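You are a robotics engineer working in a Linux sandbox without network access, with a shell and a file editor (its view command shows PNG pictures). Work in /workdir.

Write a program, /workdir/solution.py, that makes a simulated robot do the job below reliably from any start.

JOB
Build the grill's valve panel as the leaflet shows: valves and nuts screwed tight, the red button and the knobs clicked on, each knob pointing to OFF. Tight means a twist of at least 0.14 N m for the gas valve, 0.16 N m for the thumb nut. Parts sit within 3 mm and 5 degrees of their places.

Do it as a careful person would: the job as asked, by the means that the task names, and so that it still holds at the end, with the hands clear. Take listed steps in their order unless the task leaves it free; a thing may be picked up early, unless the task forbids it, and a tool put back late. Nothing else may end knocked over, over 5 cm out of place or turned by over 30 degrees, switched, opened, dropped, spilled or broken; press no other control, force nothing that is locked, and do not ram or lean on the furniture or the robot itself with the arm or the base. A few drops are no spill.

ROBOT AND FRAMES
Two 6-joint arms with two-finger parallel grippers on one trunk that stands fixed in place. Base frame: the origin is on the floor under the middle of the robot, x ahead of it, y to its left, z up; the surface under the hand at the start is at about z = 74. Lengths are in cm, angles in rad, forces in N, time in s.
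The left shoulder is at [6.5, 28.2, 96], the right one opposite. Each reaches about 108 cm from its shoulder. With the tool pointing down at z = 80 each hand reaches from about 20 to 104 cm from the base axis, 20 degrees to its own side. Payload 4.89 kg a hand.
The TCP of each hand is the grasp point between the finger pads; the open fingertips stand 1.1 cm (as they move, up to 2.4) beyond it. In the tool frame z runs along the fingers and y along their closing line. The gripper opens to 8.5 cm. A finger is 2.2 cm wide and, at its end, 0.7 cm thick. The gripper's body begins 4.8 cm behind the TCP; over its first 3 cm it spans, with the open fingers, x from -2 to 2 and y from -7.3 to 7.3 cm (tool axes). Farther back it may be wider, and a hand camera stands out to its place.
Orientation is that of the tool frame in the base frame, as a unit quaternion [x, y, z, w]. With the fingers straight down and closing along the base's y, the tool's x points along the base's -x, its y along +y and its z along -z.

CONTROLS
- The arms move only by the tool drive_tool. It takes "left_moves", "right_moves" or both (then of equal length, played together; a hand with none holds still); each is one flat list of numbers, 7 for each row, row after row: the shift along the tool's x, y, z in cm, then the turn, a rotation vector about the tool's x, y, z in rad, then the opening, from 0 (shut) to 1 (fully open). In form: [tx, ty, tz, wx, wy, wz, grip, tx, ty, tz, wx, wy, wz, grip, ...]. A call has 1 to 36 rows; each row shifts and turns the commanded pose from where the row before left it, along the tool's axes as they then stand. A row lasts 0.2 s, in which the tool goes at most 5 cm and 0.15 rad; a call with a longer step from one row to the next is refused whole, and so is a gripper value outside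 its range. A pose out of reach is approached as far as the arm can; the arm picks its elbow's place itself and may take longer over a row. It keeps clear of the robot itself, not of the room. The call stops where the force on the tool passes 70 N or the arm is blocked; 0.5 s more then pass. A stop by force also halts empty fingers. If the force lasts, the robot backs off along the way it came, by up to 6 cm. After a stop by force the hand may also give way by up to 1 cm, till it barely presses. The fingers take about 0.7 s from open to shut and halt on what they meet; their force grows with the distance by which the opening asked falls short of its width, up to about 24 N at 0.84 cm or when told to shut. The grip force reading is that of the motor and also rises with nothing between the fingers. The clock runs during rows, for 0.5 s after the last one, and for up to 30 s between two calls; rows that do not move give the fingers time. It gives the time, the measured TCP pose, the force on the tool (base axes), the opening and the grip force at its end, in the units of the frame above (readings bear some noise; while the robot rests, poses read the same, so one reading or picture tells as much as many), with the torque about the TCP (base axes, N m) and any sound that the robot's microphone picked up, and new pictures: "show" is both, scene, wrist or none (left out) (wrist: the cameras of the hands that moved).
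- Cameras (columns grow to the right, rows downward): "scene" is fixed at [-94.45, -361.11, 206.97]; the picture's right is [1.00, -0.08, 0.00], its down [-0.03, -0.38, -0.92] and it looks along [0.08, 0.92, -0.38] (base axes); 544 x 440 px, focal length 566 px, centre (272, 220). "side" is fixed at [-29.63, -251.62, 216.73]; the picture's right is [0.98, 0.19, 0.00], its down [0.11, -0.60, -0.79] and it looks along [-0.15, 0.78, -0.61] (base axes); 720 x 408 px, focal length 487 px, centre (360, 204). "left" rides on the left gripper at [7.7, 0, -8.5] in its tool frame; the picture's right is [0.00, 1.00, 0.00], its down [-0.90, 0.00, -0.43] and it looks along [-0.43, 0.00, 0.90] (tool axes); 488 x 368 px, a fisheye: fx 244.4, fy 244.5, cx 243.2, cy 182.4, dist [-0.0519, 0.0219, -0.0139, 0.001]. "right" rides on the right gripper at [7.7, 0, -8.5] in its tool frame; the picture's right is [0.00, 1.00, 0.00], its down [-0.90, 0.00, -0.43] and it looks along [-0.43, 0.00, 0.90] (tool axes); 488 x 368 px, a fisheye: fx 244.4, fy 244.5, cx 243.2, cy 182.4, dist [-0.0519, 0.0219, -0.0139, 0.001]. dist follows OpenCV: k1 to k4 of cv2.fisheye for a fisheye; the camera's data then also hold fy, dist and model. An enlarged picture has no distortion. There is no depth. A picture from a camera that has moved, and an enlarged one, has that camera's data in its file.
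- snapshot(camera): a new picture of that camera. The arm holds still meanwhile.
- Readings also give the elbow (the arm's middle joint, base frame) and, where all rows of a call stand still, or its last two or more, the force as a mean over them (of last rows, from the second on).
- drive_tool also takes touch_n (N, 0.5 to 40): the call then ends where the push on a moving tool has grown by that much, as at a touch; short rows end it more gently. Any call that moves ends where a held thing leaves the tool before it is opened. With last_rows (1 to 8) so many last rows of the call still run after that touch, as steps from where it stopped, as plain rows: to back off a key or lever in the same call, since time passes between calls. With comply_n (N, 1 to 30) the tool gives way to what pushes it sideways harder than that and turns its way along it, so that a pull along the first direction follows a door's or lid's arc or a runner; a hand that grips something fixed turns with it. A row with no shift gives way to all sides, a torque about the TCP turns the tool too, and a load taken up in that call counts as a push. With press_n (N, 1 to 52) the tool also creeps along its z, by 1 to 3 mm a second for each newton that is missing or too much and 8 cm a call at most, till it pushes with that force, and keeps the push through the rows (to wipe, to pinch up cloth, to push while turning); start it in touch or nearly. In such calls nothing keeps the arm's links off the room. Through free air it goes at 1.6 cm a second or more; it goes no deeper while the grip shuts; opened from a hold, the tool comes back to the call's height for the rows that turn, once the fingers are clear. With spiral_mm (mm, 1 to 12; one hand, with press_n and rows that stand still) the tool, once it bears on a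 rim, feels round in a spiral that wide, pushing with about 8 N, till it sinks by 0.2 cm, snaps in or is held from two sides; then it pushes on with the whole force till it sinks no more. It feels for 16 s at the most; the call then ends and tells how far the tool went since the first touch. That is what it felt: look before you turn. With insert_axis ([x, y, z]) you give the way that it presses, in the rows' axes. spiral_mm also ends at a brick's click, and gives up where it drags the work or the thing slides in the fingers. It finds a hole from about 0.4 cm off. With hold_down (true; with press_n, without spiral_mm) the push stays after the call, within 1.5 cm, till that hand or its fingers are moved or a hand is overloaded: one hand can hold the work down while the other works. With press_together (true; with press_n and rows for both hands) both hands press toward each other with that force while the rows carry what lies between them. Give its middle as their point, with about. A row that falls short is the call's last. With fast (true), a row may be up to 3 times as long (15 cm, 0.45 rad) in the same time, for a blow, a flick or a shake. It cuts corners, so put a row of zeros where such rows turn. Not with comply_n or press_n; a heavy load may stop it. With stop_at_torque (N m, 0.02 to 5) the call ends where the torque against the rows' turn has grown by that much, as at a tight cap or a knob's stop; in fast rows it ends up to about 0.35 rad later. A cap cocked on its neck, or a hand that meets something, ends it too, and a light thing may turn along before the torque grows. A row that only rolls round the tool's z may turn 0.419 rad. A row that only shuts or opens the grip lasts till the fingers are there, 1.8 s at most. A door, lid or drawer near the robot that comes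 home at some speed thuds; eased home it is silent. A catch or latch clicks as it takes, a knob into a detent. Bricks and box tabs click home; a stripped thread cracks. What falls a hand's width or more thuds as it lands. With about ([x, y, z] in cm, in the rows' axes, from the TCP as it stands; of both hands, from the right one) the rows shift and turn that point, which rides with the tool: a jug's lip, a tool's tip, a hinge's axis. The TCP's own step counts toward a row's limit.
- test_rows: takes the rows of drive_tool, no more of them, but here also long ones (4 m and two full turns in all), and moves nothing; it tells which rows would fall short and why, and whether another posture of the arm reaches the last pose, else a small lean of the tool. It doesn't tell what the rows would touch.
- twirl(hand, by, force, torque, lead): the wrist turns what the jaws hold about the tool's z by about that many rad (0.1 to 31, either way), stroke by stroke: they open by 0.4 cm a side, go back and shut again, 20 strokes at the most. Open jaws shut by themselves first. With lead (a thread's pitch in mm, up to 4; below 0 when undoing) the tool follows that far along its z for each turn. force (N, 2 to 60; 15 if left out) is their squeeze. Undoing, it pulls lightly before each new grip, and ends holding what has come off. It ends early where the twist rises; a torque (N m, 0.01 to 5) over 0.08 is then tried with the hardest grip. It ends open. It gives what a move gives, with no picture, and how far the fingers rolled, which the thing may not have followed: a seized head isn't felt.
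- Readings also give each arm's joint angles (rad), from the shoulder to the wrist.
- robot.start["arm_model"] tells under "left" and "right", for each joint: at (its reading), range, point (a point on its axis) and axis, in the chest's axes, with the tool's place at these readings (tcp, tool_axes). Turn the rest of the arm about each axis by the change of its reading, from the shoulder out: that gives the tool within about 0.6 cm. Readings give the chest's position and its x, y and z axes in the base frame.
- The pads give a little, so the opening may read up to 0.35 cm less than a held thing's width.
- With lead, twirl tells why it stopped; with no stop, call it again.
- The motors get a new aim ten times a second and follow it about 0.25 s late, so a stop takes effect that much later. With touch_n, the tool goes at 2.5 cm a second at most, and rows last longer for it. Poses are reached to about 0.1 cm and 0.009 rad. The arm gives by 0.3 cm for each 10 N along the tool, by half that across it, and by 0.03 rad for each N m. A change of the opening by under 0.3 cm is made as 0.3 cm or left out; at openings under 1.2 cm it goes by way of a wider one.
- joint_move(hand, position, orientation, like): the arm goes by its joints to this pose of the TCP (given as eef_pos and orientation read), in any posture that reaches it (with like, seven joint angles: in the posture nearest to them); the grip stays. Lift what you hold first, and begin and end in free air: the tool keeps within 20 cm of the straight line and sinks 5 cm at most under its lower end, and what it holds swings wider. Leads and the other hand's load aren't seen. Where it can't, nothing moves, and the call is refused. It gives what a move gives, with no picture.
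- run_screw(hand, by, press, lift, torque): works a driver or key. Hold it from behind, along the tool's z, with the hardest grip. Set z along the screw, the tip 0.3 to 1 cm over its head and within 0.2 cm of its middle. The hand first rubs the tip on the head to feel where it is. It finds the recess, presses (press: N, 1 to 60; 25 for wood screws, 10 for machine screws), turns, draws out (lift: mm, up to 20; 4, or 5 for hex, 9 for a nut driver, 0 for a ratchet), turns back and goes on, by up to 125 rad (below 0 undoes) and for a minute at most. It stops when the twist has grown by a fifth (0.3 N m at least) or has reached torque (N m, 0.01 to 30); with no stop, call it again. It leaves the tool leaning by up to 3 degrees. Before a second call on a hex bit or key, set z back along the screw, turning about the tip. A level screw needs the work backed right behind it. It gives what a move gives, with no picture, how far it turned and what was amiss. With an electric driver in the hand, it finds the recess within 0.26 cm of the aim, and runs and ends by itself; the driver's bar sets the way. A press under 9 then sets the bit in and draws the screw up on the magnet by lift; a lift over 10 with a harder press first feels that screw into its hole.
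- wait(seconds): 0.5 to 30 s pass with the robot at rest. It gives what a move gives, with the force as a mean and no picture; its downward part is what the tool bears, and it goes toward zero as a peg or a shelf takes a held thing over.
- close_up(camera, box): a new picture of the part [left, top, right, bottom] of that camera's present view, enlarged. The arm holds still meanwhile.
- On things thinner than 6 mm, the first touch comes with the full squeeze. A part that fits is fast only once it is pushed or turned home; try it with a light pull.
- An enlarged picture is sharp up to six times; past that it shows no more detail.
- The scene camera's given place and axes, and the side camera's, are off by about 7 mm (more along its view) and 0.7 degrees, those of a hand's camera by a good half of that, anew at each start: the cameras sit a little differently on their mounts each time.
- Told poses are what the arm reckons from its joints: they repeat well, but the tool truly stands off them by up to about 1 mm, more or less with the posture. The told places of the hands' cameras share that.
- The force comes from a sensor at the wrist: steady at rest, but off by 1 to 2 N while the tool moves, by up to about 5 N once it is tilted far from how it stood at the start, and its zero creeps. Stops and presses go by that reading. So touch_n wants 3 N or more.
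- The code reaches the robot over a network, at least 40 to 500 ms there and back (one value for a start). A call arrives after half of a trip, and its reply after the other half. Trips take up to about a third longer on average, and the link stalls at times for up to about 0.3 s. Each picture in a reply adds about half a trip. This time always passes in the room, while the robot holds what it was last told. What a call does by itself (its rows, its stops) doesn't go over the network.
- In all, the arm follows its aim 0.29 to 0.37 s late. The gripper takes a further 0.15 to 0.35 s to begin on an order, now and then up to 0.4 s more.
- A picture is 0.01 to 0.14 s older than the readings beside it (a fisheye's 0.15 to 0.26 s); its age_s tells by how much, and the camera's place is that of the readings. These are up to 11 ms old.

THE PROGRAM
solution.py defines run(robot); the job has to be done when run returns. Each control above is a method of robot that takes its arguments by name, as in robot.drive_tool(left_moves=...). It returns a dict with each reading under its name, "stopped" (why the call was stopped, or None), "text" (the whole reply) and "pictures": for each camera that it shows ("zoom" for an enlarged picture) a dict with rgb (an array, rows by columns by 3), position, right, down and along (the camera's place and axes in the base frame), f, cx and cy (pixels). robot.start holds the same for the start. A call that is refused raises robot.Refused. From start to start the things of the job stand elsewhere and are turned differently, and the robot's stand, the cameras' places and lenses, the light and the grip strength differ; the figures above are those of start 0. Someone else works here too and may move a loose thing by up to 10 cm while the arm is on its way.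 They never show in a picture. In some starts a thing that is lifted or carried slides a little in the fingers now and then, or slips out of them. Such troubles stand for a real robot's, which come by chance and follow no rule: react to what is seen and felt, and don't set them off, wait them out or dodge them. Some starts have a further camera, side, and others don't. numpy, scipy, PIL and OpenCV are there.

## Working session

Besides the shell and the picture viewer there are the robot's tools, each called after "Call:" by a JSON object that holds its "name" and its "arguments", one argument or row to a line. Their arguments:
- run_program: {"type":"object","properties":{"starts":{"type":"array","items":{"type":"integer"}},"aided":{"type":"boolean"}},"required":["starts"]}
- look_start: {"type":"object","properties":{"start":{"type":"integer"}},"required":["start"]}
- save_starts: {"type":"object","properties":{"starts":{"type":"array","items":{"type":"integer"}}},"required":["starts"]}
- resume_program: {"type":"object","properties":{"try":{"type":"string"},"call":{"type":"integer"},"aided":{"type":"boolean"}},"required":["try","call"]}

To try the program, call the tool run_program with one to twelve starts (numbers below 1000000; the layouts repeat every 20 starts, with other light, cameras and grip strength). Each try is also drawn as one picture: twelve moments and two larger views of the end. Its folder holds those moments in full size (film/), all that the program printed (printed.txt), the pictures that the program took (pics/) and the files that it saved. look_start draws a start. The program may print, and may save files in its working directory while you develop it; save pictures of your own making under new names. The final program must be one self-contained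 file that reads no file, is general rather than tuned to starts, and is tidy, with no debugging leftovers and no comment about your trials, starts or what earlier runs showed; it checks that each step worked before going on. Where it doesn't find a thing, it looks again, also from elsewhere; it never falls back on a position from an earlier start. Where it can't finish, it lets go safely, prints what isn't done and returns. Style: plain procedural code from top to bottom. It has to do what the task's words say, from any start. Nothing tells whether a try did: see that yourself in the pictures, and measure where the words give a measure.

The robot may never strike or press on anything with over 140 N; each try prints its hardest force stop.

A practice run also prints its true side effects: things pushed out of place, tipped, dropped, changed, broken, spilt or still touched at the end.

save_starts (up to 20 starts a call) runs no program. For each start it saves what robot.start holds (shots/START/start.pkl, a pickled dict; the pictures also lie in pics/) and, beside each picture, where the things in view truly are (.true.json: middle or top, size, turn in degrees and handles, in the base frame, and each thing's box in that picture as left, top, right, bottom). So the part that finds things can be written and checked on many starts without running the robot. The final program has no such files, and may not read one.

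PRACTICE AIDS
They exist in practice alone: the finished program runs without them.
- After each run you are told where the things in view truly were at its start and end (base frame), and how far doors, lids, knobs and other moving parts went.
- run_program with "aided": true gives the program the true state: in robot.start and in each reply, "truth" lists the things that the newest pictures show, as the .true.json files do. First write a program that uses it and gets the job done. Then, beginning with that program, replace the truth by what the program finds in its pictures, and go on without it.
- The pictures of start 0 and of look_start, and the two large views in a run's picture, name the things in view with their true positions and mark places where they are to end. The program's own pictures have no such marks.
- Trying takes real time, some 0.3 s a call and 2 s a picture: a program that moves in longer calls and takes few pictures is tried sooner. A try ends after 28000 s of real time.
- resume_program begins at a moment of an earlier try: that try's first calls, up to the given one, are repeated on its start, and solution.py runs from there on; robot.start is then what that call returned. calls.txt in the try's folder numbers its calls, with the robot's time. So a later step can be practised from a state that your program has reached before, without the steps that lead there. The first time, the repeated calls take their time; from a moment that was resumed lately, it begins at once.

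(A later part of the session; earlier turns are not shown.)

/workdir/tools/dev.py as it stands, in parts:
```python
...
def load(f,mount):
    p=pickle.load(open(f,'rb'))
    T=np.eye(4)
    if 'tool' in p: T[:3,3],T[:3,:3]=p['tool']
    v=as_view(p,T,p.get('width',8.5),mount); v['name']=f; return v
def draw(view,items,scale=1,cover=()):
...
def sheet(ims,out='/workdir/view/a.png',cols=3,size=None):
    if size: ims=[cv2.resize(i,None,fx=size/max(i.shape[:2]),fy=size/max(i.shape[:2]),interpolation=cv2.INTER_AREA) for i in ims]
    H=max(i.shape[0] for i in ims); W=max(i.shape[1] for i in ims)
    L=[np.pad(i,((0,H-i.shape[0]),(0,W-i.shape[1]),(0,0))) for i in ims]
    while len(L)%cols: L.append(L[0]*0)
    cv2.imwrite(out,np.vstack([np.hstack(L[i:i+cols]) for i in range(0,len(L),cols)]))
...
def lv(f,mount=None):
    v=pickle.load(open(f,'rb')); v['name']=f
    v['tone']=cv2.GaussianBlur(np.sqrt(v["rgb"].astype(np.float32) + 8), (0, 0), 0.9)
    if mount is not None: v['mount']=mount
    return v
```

```bash
cd /workdir; cat src/j_hand.py src/k_steps.py; echo ------; cat /tmp/body.py; echo -----; cat tools/debug.py
```

```text
# ---------------------------------------------------------------------------
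# Taking things up and setting them down
# ---------------------------------------------------------------------------

# Held from above: the width between the fingers, and the height of their tips on the part.
GRIPS = {"washer": (2.28, -0.2), "valve": (2.57, 0.7), "plate": (5.8, 0.3),
         "nut": (2.38, 0.35), "knob": (2.98, 0.7), "button": (1.89, 0.4)}
LEEWAY = 1.4


def holds_from_above(kind):
    """Tool poses, in the part's frame, that hold an upright part."""
    width, tips = GRIPS[kind]
    yaws = {"plate": [0, np.pi], "valve": np.pi / 6 + np.arange(6) * np.pi / 3}.get(kind, np.arange(24) * np.pi / 12)
    return [pointing_down((0, 0, tips + finger_tip(width)), yaw) for yaw in yaws]


def leaning_hold(pose):
    """The tool pose, in a lying valve's frame, from which it can be stood up with the hand off the table."""
    up = carry(inverse(pose), pose[:3, 3] + (0, 0, 1))
    return upright((0, 0, 1.55), np.arctan2(up[1], up[0])) @ frame(turn=(0, 1.0, 0)) @ pointing_down((0, 0, 1.9))


def plan_hold(bench, thing, holds, width, places=None, arms=None):
    """The arm and the tool pose with the most room to take the thing; the hold has to reach one of the places too."""
    room, plans = obstacles(bench, thing), []
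    spots = [thing["pose"], *(places or [])[:1]]
    for arm in arms or bench["arms"]:
        usable = [hold for hold in holds if places is None or any(reaches(arm, place @ hold) for place in places)]
        tool, gap = roomiest(arm, room, [thing["pose"] @ hold for hold in usable], width + LEEWAY)
        stretch = max(norm(spot[:2, 3] - arm["model"]["point"][0][:2]) for spot in spots)
        plans.append((gap - 0.01 * stretch, arm, tool, gap))
    return max(plans, key=lambda plan: plan[0])[1:]


def take(bench, thing, holds, width, places=None):
    """Look closely at the thing, grip it and lift it; gives the arm that holds it."""
    kind = thing["kind"]
    arm, tool, gap = plan_hold(bench, thing, holds, width, places)
    if tool is None:
        raise Trouble(f"the {kind} is out of reach")
    call_on(bench, arm)
    arm["opening"] = FULL_WIDTH if kind == "plate" else width + 3
    travel(bench, arm, shifted(tool, (0, 0, 10 if kind == "plate" else 6.5)))
    measure(arm, thing)
    arm, tool, gap = plan_hold(bench, thing, holds, width, places, [arm])
    if tool is None:
        raise Trouble(f"the {kind} is out of reach")
    arm["opening"] = width + LEEWAY
    move(arm, raised(tool, arm["aim"][2, 3]), rest=2)
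    settle(arm, shifted(tool, (0, 0, 3)))
    if feel(arm, tool, 6, 0.5) > 0.25:
        raise Trouble(f"the fingers met something on their way to the {kind}")
    set_fingers(arm, 0)
    if abs(arm["width"] - width) > 0.35:
        raise Trouble(f"the fingers did not get the {kind}")
    arm["load"], arm["hold"] = thing, inverse(arm["tool"]) @ thing["pose"]
    move(arm, shifted(arm["aim"], (0, 0, 3)), pace=1.5)
    return arm


def let_go(arm, rise=4.0):
    """Open the fingers and draw them up; gives the thing that they held, at the pose where it was left."""
    thing, arm["load"] = arm["load"], None
    thing["pose"] = arm["tool"] @ arm["hold"]
    set_fingers(arm, arm["width"] + 1.1)
    move(arm, shifted(arm["aim"], (0, 0, rise)), pace=2, rest=2)
    return thing


def measure_hold(arm, view):
    """Correct how the load sits in the hand."""
    thing = arm["load"]
    pose, match = fit([view], thing["shape"], arm["tool"] @ arm["hold"], (0.3, 0.3, 0.1, 0.05, 0.05, 0.1), 0.25)
    if match < GOOD_MATCH:
        raise Trouble(f"the {thing['kind']} has shifted in the fingers")
    arm["hold"] = inverse(arm["tool"]) @ pose
    return pose


def free_place(bench, arm, resting, holds):
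    """A pose for the load on the bare table, near the hand, with room for each of the holds."""
    thing, balls = arm["load"], hand_balls(4.6)
    room = obstacles(bench, thing)
    spots = GRID[::8, ::8].reshape(-1, 3)
    spots = spots[[cv2.pointPolygonTest(bench["area"], tuple(spot[:2]), True) > -1 for spot in spots]]
    spots = spots[room.query(spots + (0, 0, 2))[0] > 5]
    for spot in sorted(spots, key=lambda spot: norm(spot - arm["tool"][:3, 3])):
        places = [upright(spot, yaw) @ resting for yaw in np.arange(12) * np.pi / 6]
        for place in sorted(places, key=lambda place: norm(offset(arm["tool"], place @ holds[0])[3:])):
            tools = [place @ hold for hold in holds]
            if (all(clearance(room, tool, balls) > AMPLE for tool in tools)
                    and all(reaches(arm, shifted(tool, (0, 0, rise))) for tool in tools for rise in (0, 10))):
                return place
    raise Trouble(f"there is no room to set the {thing['kind']} down")


def set_down(bench, arm, place):
    travel(bench, arm, shifted(place @ inverse(arm["hold"]), (0, 0, 2)))
    measure_hold(arm, close_up(arm, corners_of(arm["load"]["shape"], arm["tool"] @ arm["hold"])))
    tool = place @ inverse(arm["hold"])
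    move(arm, shifted(tool, (0, 0, 0.8)), pace=1.5)
    feel(arm, shifted(tool, (0, 0, -0.5)), 3, 0.2)
    let_go(arm, 6)["pose"][2, 3] = place[2, 3]


def stand_up(bench, valve):
    """Stand a lying valve on its base; if the hand has no room to lean, first lay it elsewhere."""
    if plan_hold(bench, valve, [leaning_hold(valve["pose"])], 2.97)[2] < 0.8:
        over = pointing_down(carry(valve["pose"], (0, 0, 1.1)) + (0, 0, 1.6), np.arctan2(*valve["pose"][1::-1, 2]))
        holds = [inverse(valve["pose"]) @ over @ upright((0, 0, 0), yaw) for yaw in (0, np.pi)]
        arm = take(bench, valve, holds, 2.97)
        resting = shifted(valve["pose"], (*-valve["pose"][:2, 3], -TABLE))
        set_down(bench, arm, free_place(bench, arm, resting, [inverse(arm["hold"]), leaning_hold(resting)]))
    arm = take(bench, valve, [leaning_hold(valve["pose"])], 2.97)
    set_down(bench, arm, free_place(bench, arm, np.eye(4), [inverse(arm["hold"]), holds_from_above("valve")[0]]))


# ---------------------------------------------------------------------------
# Mounting the parts
# ---------------------------------------------------------------------------

# What each part goes onto, and the height of its underside once it is home.
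SEATS = {"washer": (STUD, 4.5), "valve": (STUD, 4.98), "plate": (STEM, 6.33),
         "nut": (SCREW, 8.0), "knob": (STEM, 8.6), "button": (PIN, 8.4)}


def seats_for(bench, kind, x):
    """The poses that the part may have once it is home."""
    yaws = [0] if kind in ("plate", "knob") else np.arange(12) * np.pi / 6
    return [first(bench, "manifold")["pose"] @ upright((x, 0, SEATS[kind][1]), yaw) for yaw in yaws]


def line_up(bench, arm, x):
    """Hold the load just over what it goes onto, by a picture of both; gives the tool pose that has it home."""
    thing, manifold = arm["load"], first(bench, "manifold")
    kind, tip = thing["kind"], SEATS[thing["kind"]][0]
    over = corners_of(tip, np.eye(4))[:, 2].max() - SEATS[kind][1]
    tools = [seat @ inverse(arm["hold"]) for seat in seats_for(bench, kind, x)]
    tool = roomiest(arm, obstacles(bench, thing), tools, arm["width"] + 1.1)[0]
    if tool is None:
        raise Trouble(f"the {kind}'s place is out of reach")
    travel(bench, arm, tool @ frame((-1.2, 0, -over - 2)))
    base = manifold["pose"] @ frame((x, 0, 0))
    view = close_up(arm, np.vstack([corners_of(thing["shape"], arm["tool"] @ arm["hold"]), corners_of(tip, base)]), 2)
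    held = measure_hold(arm, view)
    cover = placed(thing["shape"], held)
    pose, match = fit([view], manifold["shape"], manifold["pose"], (0.5, 0.5, 0.1, 0, 0, 0.003), 0.35, cover)
    base, tip_match = fit([view], tip, pose @ frame((x, 0, 0)), (0.1, 0.1, 0, 0, 0, 0), 0.08, cover)
    if min(match, tip_match) < GOOD_MATCH - 0.1:
        raise Trouble("the manifold is not where it was")
    manifold["pose"] = pose
    home = upright(carry(base, (0, 0, SEATS[kind][1])), yaw_of(pose if kind == "knob" else held)) @ inverse(arm["hold"])
    settle(arm, shifted(home, (0, 0, over + 0.4)))
    return home


def add_to_manifold(bench, thing):
    manifold = first(bench, "manifold")
    manifold["shape"] = manifold["shape"] + placed(thing["shape"], inverse(manifold["pose"]) @ thing["pose"])
    bench["things"] = [other for other in bench["things"] if other is not thing]
    bench["wanted"][thing["kind"]] -= 1


------
def pick(bench,kind,x):
    thing=first(bench,kind)
    if kind=='valve' and tilt_of(thing['pose'])>0.5: stand_up(bench,thing)
    return take(bench,thing,holds_from_above(kind),GRIPS[kind][0],seats_for(bench,kind,x))
def do_washer(bench,x):
    arm=pick(bench,'washer',x); home=line_up(bench,arm,x)
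    print('gap',feel(arm,shifted(home,(0,0,-.3)),3,.15)-.3)
    w=let_go(arm); w['pose'][2,3]=(home@arm['hold'])[2,3]; measure(arm,w); add_to_manifold(bench,w)
def screw(arm,lead,torque):
    drive(arm,[arm['aim']]*3,press_n=8)
    for k in range(4):
        r=note(arm,arm['robot'].twirl(hand=arm['side'],by=31,force=15,torque=torque,lead=lead)); arm['aim']=arm['tool']; arm['opening']=arm['width']
        if r['stopped']: break
def do_valve(bench,x):
    arm=pick(bench,'valve',x); home=line_up(bench,arm,x)
    print('gap',feel(arm,home,4,.12),'hold',ps(DOWN@arm['hold']))
    screw(arm,1.5,0.2); print('gap',(arm['tool']-home)[2,3])
    v=let_go(arm); measure(arm,v); print('seat',ps(inverse(first(bench,'manifold')['pose'])@v['pose'])); add_to_manifold(bench,v)
def do_plate(bench):
    arm=pick(bench,'plate',0); plate=arm['load']; manifold=first(bench,'manifold')
    seat=seats_for(bench,'plate',0)[0]
    aside=seat[:3,1]*-9*np.sign(seat[0,1])
    travel(bench,arm,shifted(seat@inverse(arm['hold']),aside+(0,0,5)))
    held=measure_hold(arm,close_up(arm,carry(arm['tool'],[(x,y,0.5) for x in (-7,9) for y in (-3,3)])))
    views=half_views(arm,manifold['pose'],6.5)
    manifold['pose'],match=fit(views,manifold['shape'],manifold['pose'],LEVEL,0.4,placed(PLATE,held))
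    print('hold',ps(DOWN@arm['hold']),match)
    home=seats_for(bench,'plate',0)[0]@inverse(arm['hold'])
    move(arm,shifted(home,(0,0,5))); settle(arm,shifted(home,(0,0,2.2)))
    close_up(arm,carry(arm['tool'],[(x,y,0.5) for x in (-7,9) for y in (-3,3)]))
    print('gap',feel(arm,shifted(home,(0,0,-.6)),4,.12)-.6)
    close_up(arm,carry(arm['tool'],[(x,y,0.5) for x in (-7,9) for y in (-3,3)]))
    let_go(arm,6)
    views=half_views(arm,plate['pose'],1.7)
    plate['pose'],match=fit(views,PLATE,plate['pose'],(.3,.3,.3,.02,.02,.02),0.3)
    print('seat',ps(inverse(manifold['pose'])@plate['pose']),match); add_to_manifold(bench,plate)
def do_nut(bench,x):
    arm=pick(bench,'nut',x); home=line_up(bench,arm,x)
    print('gap',feel(arm,home,4,.12),'hold',ps(DOWN@arm['hold']))
    close_up(arm,corners_of(NUT,arm['tool']@arm['hold']),1.5)
    screw(arm,1.0,0.22); print('gap',(arm['tool']-home)[2,3])
    v=let_go(arm); measure(arm,v); print('seat',ps(inverse(first(bench,'manifold')['pose'])@v['pose'])); add_to_manifold(bench,v)
def do_push(bench,kind,x):
    arm=pick(bench,kind,x); home=line_up(bench,arm,x)
    print('gap',feel(arm,shifted(home,(0,0,-.5)),4,.12)-.5,'hold',ps(DOWN@arm['hold']))
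    for f in (6,12,18,25):
        r=drive(arm,[arm['aim']]*6,press_n=f); print(f,(arm['tool']-home)[2,3],arm['force'],r.get('sound'),[k for k in r if not k.startswith(('left','right','chest'))])
    close_up(arm,corners_of(SHAPES[kind],arm['tool']@arm['hold']),1.5)
    move(arm,shifted(arm['aim'],(0,0,.25)))
    v=let_go(arm); measure(arm,v); print('seat',ps(inverse(first(bench,'manifold')['pose'])@v['pose'])); add_to_manifold(bench,v)
-----

# ---- development only ----
import pickle
np.set_printoptions(precision=3,suppress=True,linewidth=170)
DBG={'n':0,'calls':0,'tag':'p'}
_print=print
LOG=[]
def log(*a):
    if not LOG: LOG.append(open('log.txt','w'))
    _print(*a,file=LOG[0],flush=True)
def print(*a): log(*a); _print(*a,flush=True)
def keep(view,name):
    d={k:(v.copy() if k=='mount' else v) for k,v in view.items() if k not in('tone','tint','usable')}
    pickle.dump(d,open('%s.pkl'%name,'wb')); cv2.imwrite('%s.png'%name,view['rgb'][...,::-1]); view['name']=name; return view
def ps(T): return '%s y%.1f t%.1f'%(T[:3,3].round(2),np.degrees(yaw_of(T)),np.degrees(tilt_of(T)))
def say(tag,arm,r):
    s=arm['side']
    extra=[l for l in r['text'].split('\n') if not l.startswith(('t:','left_','right_','chest','left joints','right joints','truth'))]
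    log('  ',tag,'t',r['t'],s[0],ps(arm['tool']@DOWN),'F',arm['force'].round(1),'T',arm['torque'].round(2),'w',arm['width'],*[e.replace('the commanded pose now lies on the row\'s line, as far along as the tool got','').replace('the force on the tool changed by as much as was asked','TOUCH') for e in extra])
def side_view(robot,name,X,size=25):
    p=robot.start['pictures']['side']; c=np.array(X)-p['position']; d=c@p['along']
    u=p['cx']+p['f']*(c@p['right'])/d; v=p['cy']+p['f']*(c@p['down'])/d; s=p['f']*size/2/d
    r=robot.close_up(camera='side',box=[int(u-s),int(v-s),int(u+s),int(v+s)]); cv2.imwrite(name+'.png',r['pictures']['zoom']['rgb'][::-1,::-1,::-1])
_note,_as_view,_fit=note,as_view,fit
def note(arm,r):
    _note(arm,r)
    if 'aim' in arm:
        DBG['calls']+=1; say('#%d'%DBG['calls'],arm,r)
    return r
def as_view(*a):
    DBG['n']+=1; DBG['calls']+=1
    return keep(_as_view(*a),'%s%03d'%(DBG['tag'],DBG['n']))
def fit(views,shape,pose,*a,**k):
    p,q=_fit(views,shape,pose,*a,**k)
    if views[0]['dist'] is None:
        name=[n for n,s in {**SHAPES,'stud':STUD,'screw':SCREW,'pin':PIN,'stem':STEM}.items() if s is shape] or ['assembly']
        d=offset(pose,p); log('   fit',name[0],views[-1].get('name'),'%.2f'%q,ps(p),'moved',d[:3].round(2),np.degrees(d[3:]).round(1))
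        views[-1].setdefault('fits',[]).append((name[0],shape,p)); pickle.dump([(n,s,p,views[-1]['mount'].copy()) for n,s,p in views[-1]['fits']],open(views[-1]['name']+'.fits','wb'))
    return p,q
def save_state(bench,name):
    b=dict(bench); b['arms']=[{k:v for k,v in a.items() if k!='robot'} for a in bench['arms']]
    pickle.dump(b,open('state_%s.pkl'%name,'wb')); log('== state',name,'call',DBG['calls'])
def load_state(robot,path,calls):
    b=pickle.load(open(path,'rb')); DBG['calls']=calls
    for a in b['arms']: a['robot']=robot
    return b
def show_things(bench):
    for t in bench['things']: log('  ',t['kind'],ps(t['pose']),'%.2f %.2f'%(t.get('match',0),t.get('score',0)))
```

View /workdir/view/layouts.png

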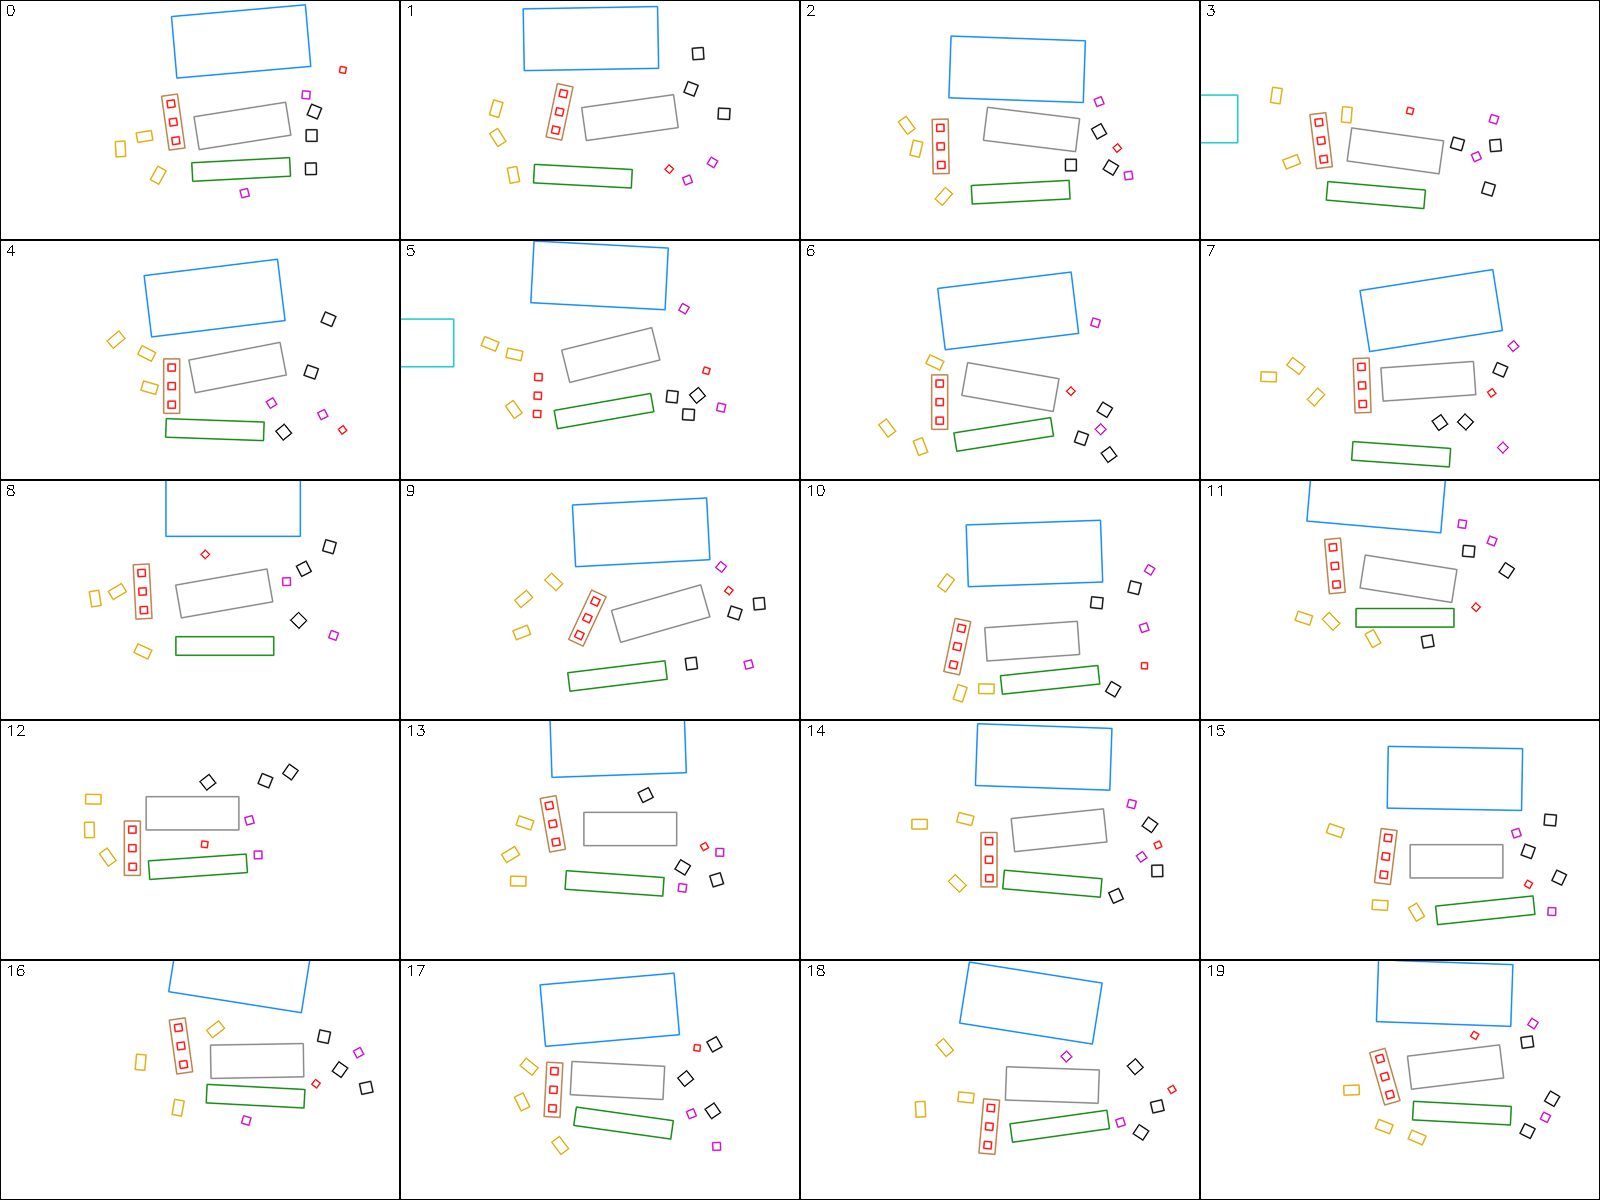

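```bash
cd /workdir; cat runs/014_start0/log.txt | cut -c1-230 | tail -130; ls view; cat tools/dev.py tools/dims.py /tmp/vd.py
```

```text
   #271 t 927.5 r [51.99 -5.   92.05] y0.0 t0.3 F [-0.4 -0.1 -0.4] T [-0.02 -0.07 -0.01] w 6.97
   step 1 [0.447 0.33  0.    1.775 2.103 1.567 0.447]
   #272 t 929.0 r [51.99 -5.   92.05] y0.0 t0.3 F [-0.4 -0.3 -0.3] T [ 0.   -0.09 -0.01] w 6.97
   step 1 [0.447 0.33  0.    1.775 2.103 1.567 0.447]
   #273 t 930.3 r [51.99 -5.   92.05] y-0.5 t0.3 F [-1.1 -0.3 -0.2] T [-0.02 -0.17 -0.02] w 6.97
   step 1 [0.447 0.33  0.    1.775 2.103 1.567 0.456]
   #274 t 931.6 r [52.   -4.91 92.06] y-0.5 t0.3 F [-0.9 -0.5 -0.1] T [ 0.02 -0.14 -0.02] w 6.97
   step 1 [0.449 0.332 0.    1.773 2.103 1.567 0.457]
   #275 t 932.9 r [52.   -4.91 92.05] y-0.5 t0.3 F [-0.9 -0.4 -0.3] T [ 0.02 -0.15 -0.02] w 6.97
   step 1 [0.449 0.332 0.    1.773 2.103 1.567 0.457]
   #276 t 934.3 r [52.   -4.91 92.05] y-0.5 t0.3 F [-1.  -0.2 -0.2] T [-0.01 -0.16 -0.02] w 6.97
   step 1 [0.449 0.332 0.    1.773 2.103 1.567 0.457]
   #277 t 935.6 r [52.   -4.91 92.06] y-0.5 t0.3 F [-0.8 -0.3 -0.3] T [ 0.01 -0.14 -0.03] w 6.97
   step -1 [0.449 0.332 0.    1.773 2.103 1.567 0.457]
   #278 t 937.0 r [52.   -4.91 92.05] y-0.5 t0.3 F [-0.9 -0.4 -0.2] T [ 0.03 -0.15 -0.02] w 6.97
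   step -1 [0.449 0.332 0.    1.773 2.103 1.567 0.457]
   #279 t 938.3 r [51.99 -4.91 92.05] y-0.5 t0.3 F [-0.7 -0.5 -0.2] T [ 0.03 -0.12 -0.04] w 6.97
   step -1 [0.449 0.332 0.    1.773 2.103 1.567 0.457]
   #280 t 939.7 r [51.97 -5.01 92.04] y-0.5 t0.3 F [-0.7 -0.6 -0.1] T [ 0.05 -0.13 -0.03] w 6.97
   step -1 [0.447 0.33  0.    1.775 2.103 1.567 0.456]
   #281 t 941.1 r [51.97 -5.01 92.04] y-0.5 t0.3 F [-1.  -0.7  0. ] T [ 0.08 -0.15 -0.04] w 6.97
   step -1 [0.447 0.33  0.    1.775 2.103 1.567 0.456]
   #282 t 942.5 r [51.97 -5.01 92.04] y0.0 t0.3 F [-0.9 -0.6  0.3] T [ 0.07 -0.14 -0.03] w 6.97
   step -1 [0.447 0.33  0.    1.775 2.103 1.567 0.447]
   #283 t 943.8 r [51.97 -5.   92.04] y0.0 t0.3 F [-0.8 -0.6  0.2] T [ 0.08 -0.13 -0.02] w 6.97
   step -1 [0.447 0.33  0.    1.775 2.103 1.567 0.447]
   #284 t 945.2 r [51.97 -5.   92.04] y0.0 t0.3 F [-1.2 -0.5  0.1] T [ 0.06 -0.19 -0.03] w 6.97
   step -1 [0.447 0.33  0.    1.775 2.103 1.567 0.447]
   #285 t 946.5 r [51.97 -5.   92.04] y0.0 t0.3 F [-0.9 -0.6  0.1] T [ 0.06 -0.15 -0.03] w 6.97
   step 0 [0.447 0.33  0.    1.775 2.103 1.567 0.447]
   #286 t 947.8 r [51.97 -5.   92.04] y0.0 t0.3 F [-1.  -0.6  0.3] T [ 0.06 -0.16 -0.04] w 6.97
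   step 0 [0.447 0.33  0.    1.775 2.103 1.567 0.447]
   #287 t 951.6 r [31.88 -6.48 83.06] y-0.0 t0.3 F [ 0.1 -0.2  0.3] T [-0.01 -0.01 -0.03] w 5.36
   fit assembly p016 0.79 [31.92 -6.32 73.86] y0.5 t0.0 moved [ 0.11 -0.02 -0.05] [0.  0.  0.8]
   #289 t 958.8 r [31.87 -6.25 83.08] y-179.8 t0.4 F [-0.3 -0.4 -0.2] T [ 0.04 -0.08 -0.02] w 3.75
   #290 t 960.7 r [31.92 -6.27 79.63] y-179.8 t0.4 F [-1.1 -0.7  0.4] T [ 0.08 -0.17 -0.01] w 3.75
   #291 t 962.0 r [31.93 -6.26 79.64] y-179.7 t0.3 F [-0.7 -0.8  0.1] T [ 0.1  -0.11  0.  ] w 3.75
   #292 t 963.3 r [31.93 -6.39 79.61] y-179.2 t0.6 F [-0.8 -0.6  0.4] T [ 0.07 -0.16 -0.02] w 3.75
   #293 t 964.7 r [31.93 -6.29 79.63] y-179.7 t0.3 F [-0.7 -0.2  0.3] T [ 0.   -0.15 -0.02] w 3.75
   #294 t 966.0 r [31.93 -6.29 79.62] y-179.7 t0.3 F [-0.8 -0.4  0.3] T [ 0.02 -0.15 -0.02] w 3.75
   #295 t 968.5 r [31.85 -6.33 76.67] y-179.7 t0.3 F [-0.5 -0.7  0. ] T [ 0.06 -0.09  0.  ] w 3.75
   #296 t 970.9 r [31.85 -6.32 76.68] y-179.7 t0.4 F [-0.7 -0.8 -0.1] T [ 0.06 -0.11  0.  ] w 2.32
   #297 t 972.8 r [31.84 -6.36 79.6 ] y-179.7 t0.3 F [-0.8 -0.2 -1.1] T [ 0.01 -0.14 -0.03] w 2.32
   #298 t 980.3 r [ 55.98 -19.05  87.7 ] y8.0 t0.3 F [-0.6 -0.7  0.2] T [ 0.07 -0.13  0.  ] w 2.32
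   fit assembly p017 0.77 [ 56.14 -19.03  84.8 ] y-171.9 t1.2 moved [ 0.22  0.03 -0.07] [ 0.3 -1.   0. ]
   fit assembly p017 0.75 [52.69 -5.74 74.1 ] y98.2 t0.0 moved [-0.11 -0.03  0.07] [0.  0.  0.2]
   fit screw p017 0.62 [ 54.68 -19.2   74.1 ] y98.2 t0.0 moved [0.06 0.01 0.  ] [ 0.  0. -0.]
   #300 t 983.1 r [ 54.66 -19.16  86.19] y8.0 t1.1 F [-0.6 -0.6  0.3] T [ 0.06 -0.11 -0.02] w 2.32
   #301 t 984.4 r [ 54.55 -19.23  86.29] y8.0 t1.1 F [-0.7 -0.3 -0.4] T [ 0.   -0.13 -0.02] w 2.32
   #302 t 985.7 r [ 54.56 -19.14  86.29] y8.0 t1.1 F [-1.1 -0.3 -0.3] T [ 0.01 -0.18 -0.03] w 2.32
   #303 t 987.0 r [ 54.56 -19.24  86.28] y8.0 t1.1 F [-0.7 -0.1 -0.3] T [ 0.   -0.11 -0.02] w 2.32
   #304 t 988.3 r [ 54.55 -19.24  86.27] y8.0 t1.1 F [-0.7 -0.2 -0.4] T [ 0.01 -0.12 -0.03] w 2.32
   #305 t 991.4 r [ 54.57 -19.19  85.39] y8.0 t1.1 F [-0.3 -0.8  0.4] T [ 0.05 -0.09 -0.01] w 2.32 stopped in row 10 (right hand): TOUCH; 
gap 0.38690004388514865 hold [ 0.15 -0.02 -2.9 ] y-179.9 t1.2
   #307 t 993.9 r [ 54.57 -19.19  85.39] y7.9 t1.1 F [-2.4 -1.5  8. ] T [ 0.04 -0.04 -0.02] w 2.32
   #308 t 1057.6 r [ 54.62 -19.19  85.24] y-141.5 t1.0 F [-0.9 -0.5  0.6] T [ 0.04 -0.13 -0.01] w 3.56 fingers rolled: 18.326 strokes: 7
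   #309 t 1119.0 r [ 54.53 -19.2   85.07] y-141.6 t0.6 F [-0.9 -0.5  0. ] T [ 0.06 -0.16 -0.02] w 3.56 fingers rolled: 15.708 strokes: 6
   #310 t 1166.2 r [ 54.5  -19.23  85.07] y36.7 t0.7 F [-1.1 -0.3  0.6] T [ 0.05 -0.18 -0.04] w 3.56 fingers rolled: 4.992 strokes: 6 stopped: the twist at the wrist rose to the torque asked for
gap 0.06690004388514126
   #311 t 1168.3 r [ 54.5  -19.24  85.07] y36.7 t0.7 F [-1.2 -0.5  0.3] T [ 0.07 -0.18 -0.04] w 4.67
   #312 t 1170.4 r [ 54.53 -19.24  89.07] y36.7 t0.7 F [-0.9 -0.2  0.2] T [ 0.01 -0.16 -0.03] w 4.67
   fit assembly p019 0.80 [ 54.54 -19.22  82.05] y-142.8 t1.1 moved [-0.07 -0.09 -0.13] [-0.   0.   0.4]
seat [-13.61   0.09   7.94] y119.1 t1.1
== state nut-13 call 313
   #314 t 1174.8 r [ 62.55 -25.53  83.23] y-0.9 t0.2 F [-1.1 -0.7  0.5] T [ 0.09 -0.18 -0.03] w 5.36
   fit assembly p020 0.78 [ 62.61 -25.61  73.9 ] y0.2 t0.0 moved [ 0.05 -0.04 -0.08] [0.  0.  1.1]
   #316 t 1177.3 r [ 62.65 -25.65  83.24] y0.1 t0.3 F [-1.3 -0.2  0.5] T [ 0.04 -0.2  -0.04] w 3.75
   #317 t 1179.2 r [ 62.59 -25.64  79.67] y0.1 t0.3 F [-1.1  0.1  0.5] T [-0.01 -0.2  -0.01] w 3.75
   #318 t 1180.6 r [ 62.59 -25.63  79.68] y0.1 t0.2 F [-0.7 -0.1  0.8] T [ 0.01 -0.14 -0.02] w 3.75
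   #319 t 1181.9 r [ 62.61 -25.53  79.67] y0.1 t0.2 F [-1.  -0.5  0.6] T [ 0.08 -0.18 -0.03] w 3.75
   #320 t 1183.2 r [ 62.59 -25.66  79.66] y0.1 t0.2 F [-1.1 -0.5  0.8] T [ 0.05 -0.19 -0.03] w 3.75
   #321 t 1184.5 r [ 62.59 -25.67  79.67] y0.6 t0.4 F [-1.7 -0.7  0. ] T [ 0.08 -0.28 -0.02] w 3.75
   #322 t 1187.0 r [ 62.63 -25.56  76.71] y0.2 t0.2 F [-1.2 -0.5  0.9] T [ 0.06 -0.19 -0.01] w 3.75
   #323 t 1189.4 r [ 62.63 -25.57  76.71] y0.2 t0.2 F [-0.9 -0.6  0.7] T [ 0.07 -0.15 -0.01] w 2.39
   #324 t 1191.3 r [ 62.62 -25.58  79.65] y0.2 t0.2 F [-0.8 -0.3 -0.5] T [ 0.03 -0.14 -0.03] w 2.39
   #325 t 1195.8 r [51.93  7.94 87.76] y8.3 t0.0 F [-0.6 -0.3  0.3] T [ 0.04 -0.09 -0.03] w 2.39
   fit assembly p021 0.79 [52.07  7.92 84.89] y8.2 t1.6 moved [ 0.16  0.02 -0.06] [ 0.4 -1.4  0. ]
   fit assembly p021 0.66 [52.83 -5.78 74.12] y98.0 t0.0 moved [ 0.13 -0.04  0.02] [ 0.   0.  -0.2]
   fit screw p021 0.63 [50.98  7.71 74.12] y98.0 t0.0 moved [0.04 0.02 0.  ] [ 0.  0. -0.]
   #327 t 1198.4 r [50.92  7.72 86.28] y8.3 t1.8 F [-0.7 -0.1  0.1] T [ 0.01 -0.13 -0.01] w 2.39
   #328 t 1199.7 r [50.92  7.72 86.28] y8.3 t1.6 F [-0.3  0.   0.2] T [-0.01 -0.06 -0.01] w 2.39
   #329 t 1201.1 r [50.94  7.84 86.28] y8.3 t1.1 F [-0.4  0.  -0.2] T [-0.01 -0.1  -0.02] w 2.39
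   #330 t 1202.5 r [50.83  7.74 86.28] y8.3 t1.9 F [-0.6 -0.2 -0.1] T [ 0.03 -0.12 -0.01] w 2.39
   #331 t 1203.8 r [50.93  7.7  86.25] y8.3 t1.8 F [-1.3 -0.3  0.4] T [ 0.04 -0.21 -0.02] w 2.39
   #332 t 1206.5 r [50.95  7.75 85.43] y8.3 t1.8 F [-1.4 -0.5  0.6] T [ 0.04 -0.21 -0.01] w 2.39 stopped in row 9 (right hand): TOUCH; 
gap 0.44107238305007 hold [ 0.14 -0.04 -2.87] y-0.0 t1.6
   #334 t 1209.0 r [50.95  7.75 85.42] y8.3 t1.6 F [-2.9 -2.1  9.4] T [ 0.01 -0.11  0.  ] w 2.39
   #335 t 1273.9 r [50.95  7.78 85.14] y-112.0 t2.6 F [-0.8  0.  -0.4] T [ 0.   -0.14 -0.02] w 3.63 fingers rolled: 17.802 strokes: 7
   #336 t 1335.7 r [50.89  7.78 84.88] y-111.8 t2.8 F [-1.1 -0.3  0.5] T [ 0.04 -0.19 -0.02] w 3.56 fingers rolled: 15.708 strokes: 6
   #337 t 1371.0 r [50.95  7.69 84.87] y50.9 t2.8 F [-1.  -0.3  1.1] T [ 0.03 -0.18 -0.03] w 3.56 fingers rolled: 3.997 strokes: 4 stopped: the twist at the wrist rose to the torque asked for
gap -0.11892761694993226
   #338 t 1373.2 r [50.95  7.69 84.87] y50.9 t2.8 F [-1.2  0.   0.9] T [-0.01 -0.2  -0.03] w 4.67
   #339 t 1375.3 r [50.96  7.69 88.84] y50.9 t2.8 F [-1.  -0.1  0.3] T [ 0.   -0.16 -0.04] w 4.67
   fit assembly p023 0.82 [50.95  7.76 82.01] y49.8 t2.1 moved [0.01 0.02 0.01] [ 0. -0. -1.]
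seat [13.67 -0.01  7.89] y-48.2 t2.1
== state nut13 call 340
   #341 t 1380.5 r [ 39.32 -27.03  83.53] y0.5 t0.3 F [-0.4  0.2  0.4] T [-0.03 -0.05 -0.02] w 5.96
   fit assembly p024 0.80 [ 39.43 -27.04  74.03] y1.5 t0.0 moved [0.01 0.01 0.08] [0.  0.  0.8]
   fit assembly p024 0.80 [ 39.42 -27.04  74.05] y1.6 t0.0 moved [-0.01  0.    0.02] [0.  0.  0.3]
   #343 t 1383.3 r [ 39.33 -27.03  83.53] y1.5 t0.3 F [-0.6  0.6  0.3] T [-0.1  -0.09 -0.05] w 4.37
   #344 t 1385.2 r [ 39.37 -27.03  80.14] y1.5 t0.3 F [-0.9  0.1  0.9] T [-0.04 -0.15  0.  ] w 4.37
   #345 t 1386.5 r [ 39.36 -27.03  80.14] y1.5 t0.4 F [-1.3  0.2  0.7] T [-0.04 -0.21 -0.01] w 4.37
   #346 t 1387.8 r [ 39.5  -27.03  80.17] y1.9 t0.4 F [-0.8 -0.2  0.8] T [ 0.   -0.12  0.  ] w 4.37
   #347 t 1389.1 r [ 39.4  -27.03  80.06] y1.4 t0.3 F [-0.9 -0.1  0.5] T [ 0.01 -0.15  0.  ] w 4.37
   #348 t 1390.4 r [ 39.39 -27.03  80.17] y1.9 t0.5 F [-0.8 -0.4  0.3] T [ 0.04 -0.12 -0.02] w 4.37
   #349 t 1393.0 r [ 39.4  -27.09  77.15] y1.5 t0.1 F [-1.4 -0.1  0.7] T [ 0.   -0.21 -0.01] w 4.37
   #350 t 1395.1 r [ 39.42 -27.1   77.16] y1.5 t0.2 F [-0.9  0.1  1.1] T [ 0.   -0.16 -0.02] w 2.97
   #351 t 1397.1 r [ 39.42 -27.1   80.15] y1.5 t0.1 F [-1.   0.2 -0.4] T [-0.06 -0.17 -0.03] w 2.97
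   #352 t 1402.3 r [ 53.91 -13.34  88.99] y97.9 t0.2 F [-1.3 -0.5 -0.1] T [ 0.06 -0.2   0.  ] w 2.97
   fit assembly p025 0.81 [ 53.94 -13.31  85.8 ] y96.8 t1.0 moved [ 0.08  0.05 -0.08] [ 1.1 -0.4 -1.2]
   fit assembly p025 0.80 [52.76 -5.75 74.06] y97.7 t0.0 moved [-0.07  0.03 -0.07] [ 0.   0.  -0.3]
   fit stem p025 0.81 [ 53.88 -14.49  74.06] y97.7 t0.0 moved [-0.06 -0.02  0.  ] [0. 0. 0.]
   #354 t 1405.4 r [ 53.82 -14.45  87.43] y98.4 t1.2 F [-1.  -0.3  0.3] T [ 0.02 -0.17 -0.01] w 2.97
   #355 t 1406.8 r [ 53.94 -14.47  87.43] y99.0 t1.2 F [-1.3 -0.3  0.3] T [ 0.01 -0.21 -0.03] w 2.97
   #356 t 1408.1 r [ 53.82 -14.43  87.43] y99.0 t1.2 F [-0.7 -0.1  0.4] T [ 0.   -0.13 -0.03] w 2.97
   #357 t 1409.4 r [ 53.92 -14.47  87.42] y98.4 t1.2 F [-1.5 -0.3  0.1] T [ 0.04 -0.23 -0.04] w 2.97
   #358 t 1410.7 r [ 53.91 -14.47  87.41] y98.4 t1.2 F [-1.4 -0.2  0.3] T [ 0.02 -0.22 -0.05] w 2.97
   #359 t 1413.8 r [ 53.85 -14.44  86.61] y98.4 t1.0 F [-1.5  0.1  0. ] T [ 0.05 -0.24 -0.01] w 2.97 stopped in row 10 (right hand): TOUCH; 
gap 0.7688707120688605 hold [ 0.03 -0.04 -3.19] y-1.0 t1.1
   #360 t 1416.0 r [ 53.86 -14.46  86.11] y98.5 t0.8 F [-1.4  3.6  2.2] T [ 0.03 -0.16 -0.01] w 2.97
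6 0.2688707120688605 [-1.4  3.6  2.2] None ['stopped', 'text', 't', 'pictures']
   #361 t 1418.3 r [ 53.89 -14.46  85.68] y98.5 t0.8 F [-4.   1.7 12.8] T [ 0.13 -0.08 -0.01] w 2.97
12 -0.16112928793113213 [-4.   1.7 12.8] None ['stopped', 'text', 't', 'pictures']
   #362 t 1420.8 r [ 53.9  -14.46  85.66] y98.5 t0.9 F [-4.8  1.2 17.2] T [ 0.11 -0.02 -0.01] w 2.97
18 -0.18112928793114236 [-4.8  1.2 17.2] None ['stopped', 'text', 't', 'pictures']
   #363 t 1423.1 r [ 53.86 -14.44  85.56] y98.5 t0.7 F [-6.9  0.3 24.4] T [ 0.03 -0.08 -0.04] w 2.97 heard: snap
25 -0.2811292879311367 [-6.9  0.3 24.4] None ['stopped', 'text', 't', 'heard', 'pictures']
   #365 t 1425.5 r [ 53.85 -14.44  85.55] y98.5 t0.8 F [-4.9  1.5 17.5] T [ 0.   -0.03 -0.01] w 2.97
   #366 t 1427.9 r [ 53.85 -14.44  85.55] y98.4 t0.9 F [-0.7 -0.4  0.5] T [ 0.04 -0.12  0.  ] w 4.05
   #367 t 1430.0 r [ 53.84 -14.56  88.8 ] y98.4 t0.9 F [-0.8 -0.5  0.1] T [ 0.04 -0.15 -0.03] w 4.05
a.png
b.png
c.png
layouts.png
truth.txt
import sys,pickle,glob,time; sys.path.insert(0,'/workdir/tools')
src=''.join(open(f).read() for f in sorted(glob.glob('/workdir/src/*.py')))
exec(compile(src,'solution','exec'))
np.set_printoptions(precision=3,suppress=True,linewidth=150)
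def load(f,mount):
    p=pickle.load(open(f,'rb'))
    T=np.eye(4)
    if 'tool' in p: T[:3,3],T[:3,:3]=p['tool']
    v=as_view(p,T,p.get('width',8.5),mount); v['name']=f; return v
def draw(view,items,scale=1,cover=()):
    im=cv2.resize(view['rgb'],None,fx=scale,fy=scale,interpolation=cv2.INTER_CUBIC)[...,::-1].copy()
    for shape,pose in items:
        pts,px,n,tr,sc=visible_edges(view,shape,pose,cover)
        if len(px)==0: continue
        off,sure=edge_offsets(view,px,n,np.maximum(0.02*sc,0.9))
        for p,s in zip(px,sure):
            cv2.circle(im,tuple(np.round(((p+0.5)*scale-0.5)*16).astype(int)),12,(0,255,0) if s>0.4 else (255,0,255),-1,cv2.LINE_AA,4)
    return im[::-1,::-1].copy()
def sheet(ims,out='/workdir/view/a.png',cols=3,size=None):
    if size: ims=[cv2.resize(i,None,fx=size/max(i.shape[:2]),fy=size/max(i.shape[:2]),interpolation=cv2.INTER_AREA) for i in ims]
    H=max(i.shape[0] for i in ims); W=max(i.shape[1] for i in ims)
    L=[np.pad(i,((0,H-i.shape[0]),(0,W-i.shape[1]),(0,0))) for i in ims]
    while len(L)%cols: L.append(L[0]*0)
    cv2.imwrite(out,np.vstack([np.hstack(L[i:i+cols]) for i in range(0,len(L),cols)]))
def rect(view,O,A,B,na,nb,res,gridon=True):
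    """a to the right, b up; grid labelled in cm from O"""
    a,b=np.meshgrid((np.arange(na)-na//2)/res,-(np.arange(nb)-nb//2)/res)
    uv=project(view,np.array(O)+a[...,None]*A+b[...,None]*B).astype(np.float32)
    im=cv2.remap(view['rgb'],uv[...,0],uv[...,1],cv2.INTER_CUBIC)[...,::-1].copy()
    if not gridon: return im
    o=im.copy()
    for k in np.arange(-40,41,0.5 if res>70 else 1):
        x=int(round(na//2+k*res)); y=int(round(nb//2-k*res))
        if 0<=x<na: cv2.line(o,(x,0),(x,nb),(255,255,0)); cv2.putText(im,'%g'%k,(x+2,10),0,0.35,(255,0,255))
        if 0<=y<nb: cv2.line(o,(0,y),(na,y),(255,255,0)); cv2.putText(im,'%g'%k,(2,y-2),0,0.35,(255,0,255))
    return cv2.addWeighted(im,0.7,o,0.3,0)
def pose_str(T): return '%s yaw %.2f tilt %.2f'%(T[:3,3],np.degrees(yaw_of(T)),np.degrees(tilt_of(T)))
def lv(f,mount=None):
    v=pickle.load(open(f,'rb')); v['name']=f
    v['tone']=cv2.GaussianBlur(np.sqrt(v["rgb"].astype(np.float32) + 8), (0, 0), 0.9)
    if mount is not None: v['mount']=mount
    return v
exec(open('/workdir/tools/dev.py').read())
def fit_dims(build,dims,cases,free=None,mounts=(),slack=0.15,sig=0.15):
    """cases: list of dict(views,pose,freedom,cover). Joint Gauss-Newton over dims, poses and mounts."""
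    names=free or list(dims); d0=dict(dims); dims=dict(dims)
    n=len(names)+6*len(cases)+6*len(mounts)
    prior=np.concatenate([np.full(len(names),sig)]+[np.maximum(c['freedom'],1e-6) for c in cases]+[[.4,.4,.4,.01,.01,.01]]*len(mounts))
    x=np.zeros(n); P0=[c['pose'] for c in cases]; m0=[m.copy() for m in mounts]
    for width in [*np.geomspace(slack,0.015,8),0.015,0.015,0.015]:
        shape=build(dims); E0=np.vstack([p['edges'] for p in shape])
        D=[]
        for k in names:
            E1=np.vstack([p['edges'] for p in build({**dims,k:dims[k]+1e-5})])
            D.append((E1[:,:3]-E0[:,:3])/1e-5 if E1.shape==E0.shape else 0*E0[:,:3])
        idx={tuple(p):i for i,p in enumerate(E0[:,:3])}
        A=np.diag(prior**-2.); b=-x/prior**2
        for ci,c in enumerate(cases):
            c['q']=[]
            for v in c['views']:
                pts,px,nn,tr,sc=visible_edges(v,shape,c['pose'],c.get('cover',()))
                if len(pts)<4: continue
                sp=np.maximum(width*sc,0.9); off,sure=edge_offsets(v,px,nn,sp); ii=[idx[tuple(p)] for p in pts]
                J=np.zeros((n,len(pts)))
                for k in range(len(names)): J[k]=np.sum((project(v,carry(c['pose'],pts+1e-4*D[k][ii]))-px)*nn,1)/1e-4
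                for k in range(6):
                    e=np.eye(6)[k]*1e-4
                    J[len(names)+6*ci+k]=np.sum((project(v,carry(nudged(c['pose'],e),pts))-px)*nn,1)/1e-4
                    for mi,m in enumerate(mounts):
                        if v['mount'] is m: J[len(names)+6*len(cases)+6*mi+k]=np.sum((project(v,carry(c['pose'],pts),camera_of(v)@frame(e[:3],e[3:]))-px)*nn,1)/1e-4
                W=J*tr*sure/(2*sp)**2; A+=W@J.T; b+=W@off; c['q'].append(round(float(tr@sure/tr.sum()),2))
        x+=np.linalg.solve(A,b)
        for i,k in enumerate(names): dims[k]=d0[k]+x[i]
        for ci,c in enumerate(cases): c['pose']=nudged(P0[ci],x[len(names)+6*ci:][:6])
        for mi,m in enumerate(mounts): m[:]=m0[mi]+x[len(names)+6*len(cases)+6*mi:][:6]
    sd=np.sqrt(np.diag(np.linalg.inv(A)))
    print(' '.join('%s=%.3f(%.3f)'%(k,dims[k],sd[i]) for i,k in enumerate(names)))
    for c in cases: print('  ',pose_str(c['pose']),c['q'])
    for m in mounts: print('  mount',np.round(m,5).tolist())
    return dims
exec(open('/workdir/tools/dims.py').read())
m=np.array([-0.25293,-0.1124,-0.1421,0.00883,-0.00328,0.0001])
def build(d):
    return [
    solid(outline(d['R'], 0, corners=6), outline(d['R'], d['h'], corners=6), spacing=0.15),
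    solid(outline(d['R'], d['h'], corners=6), outline(d['R2'], d['h2'], corners=6), trust=(0, 1, 1), spacing=0.15),
    cylinder(d['rb'], d['h2'], d['hb'], trust=(0.5, 1, 0.3)),
    cylinder(d['rb'], d['hb'], d['hb2'], top=d['rb2'], trust=(0, 1, 0.5)),
    cylinder(d['rs'], d['hb2'], d['hs'], trust=(0.3, 1, 0)),
    cylinder(d['rs'], d['hs'], d['hs2'], top=d['rs2'], trust=(0, 1, 0.5))]
d=dict(R=1.5,h=2.0,R2=1.27,h2=2.2,rb=.72,hb=3.2,hb2=3.4,rb2=.58,rs=.3,hs=4.55,hs2=4.8,rs2=.16)
def lying(c,yaw):
    a=-np.array([np.cos(yaw),np.sin(yaw),0]); T=np.eye(4)
    T[:3,:3]=np.stack([[0,0,1],np.cross(a,[0,0,1]),a],1); T[:3,3]=np.array([c[0],c[1],TABLE+1.3])-2.4*a
    return T
V={k:lv('runs/008_start0/%s.pkl'%k,m) for k in ['v1_a','v1_b','v1_c','v1_d','v1_e','v1_f','t1','t2']}
S=build(d)
P,q=fit([V['v1_a'],V['v1_b']],S,lying([45.6,32.5],np.radians(3)),[1,1,.1,0,0,.1],0.3); print(pose_str(P),q)
cases=[dict(views=[V['v1_a'],V['v1_b']],pose=P,freedom=np.array([1,1,.2,0,0,.1]))]
best=None
for yaw in range(0,60,10):
    P,q=fit([V['v1_d']],S,upright([45.6,32.5,74],np.radians(yaw)),[1,1,.05,0,0,.1],0.4)
    if best is None or q>best[1]: best=P,q
print(pose_str(best[0]),best[1])
cases.append(dict(views=[V['v1_d']],pose=best[0],freedom=np.array([1,1,.02,0,0,.1])))
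for k in ['v1_e','v1_f','t1','t2']:
    T=V[k]['tool']; best=None
    for z in (2.7,2.9,3.1):
      for yaw in (0,30):
        P,q=fit([V[k]],S,upright(T[:3,3]-[0,0,z],yaw_of(T)+np.radians(yaw)),[.2,.2,.3,0,0,.1],0.2)
        if best is None or q>best[1]: best=P,q
    print(k,pose_str(best[0]),best[1],(best[0]-T)[:3,3])
    cases.append(dict(views=[V[k]],pose=best[0],freedom=np.array([1,1,.3,0.01,0.01,.1])))
d=fit_dims(build,d,cases,slack=0.08)
S=build(d)
sheet([draw(v,[(S,c['pose'])]) for c in cases for v in c['views']],cols=4,size=400)
for c in cases: print((c['pose']-c['views'][0]['tool'])[:3,3])
```

```bash
cd /workdir; cat > /tmp/s1.py <<'E'
exec(open('/workdir/tools/dev.py').read())
ims=[]
for k in range(10,27):
    v=lv('runs/014_start0/p%03d.pkl'%k)
    try: F=pickle.load(open('runs/014_start0/p%03d.fits'%k,'rb'))
    except: F=[]
    ims.append(draw(v,[(s,p) for n,s,p,m in F]))
sheet(ims[:16],cols=4,size=400)
E
python3 /tmp/s1.py
```

```text
(no output)
```

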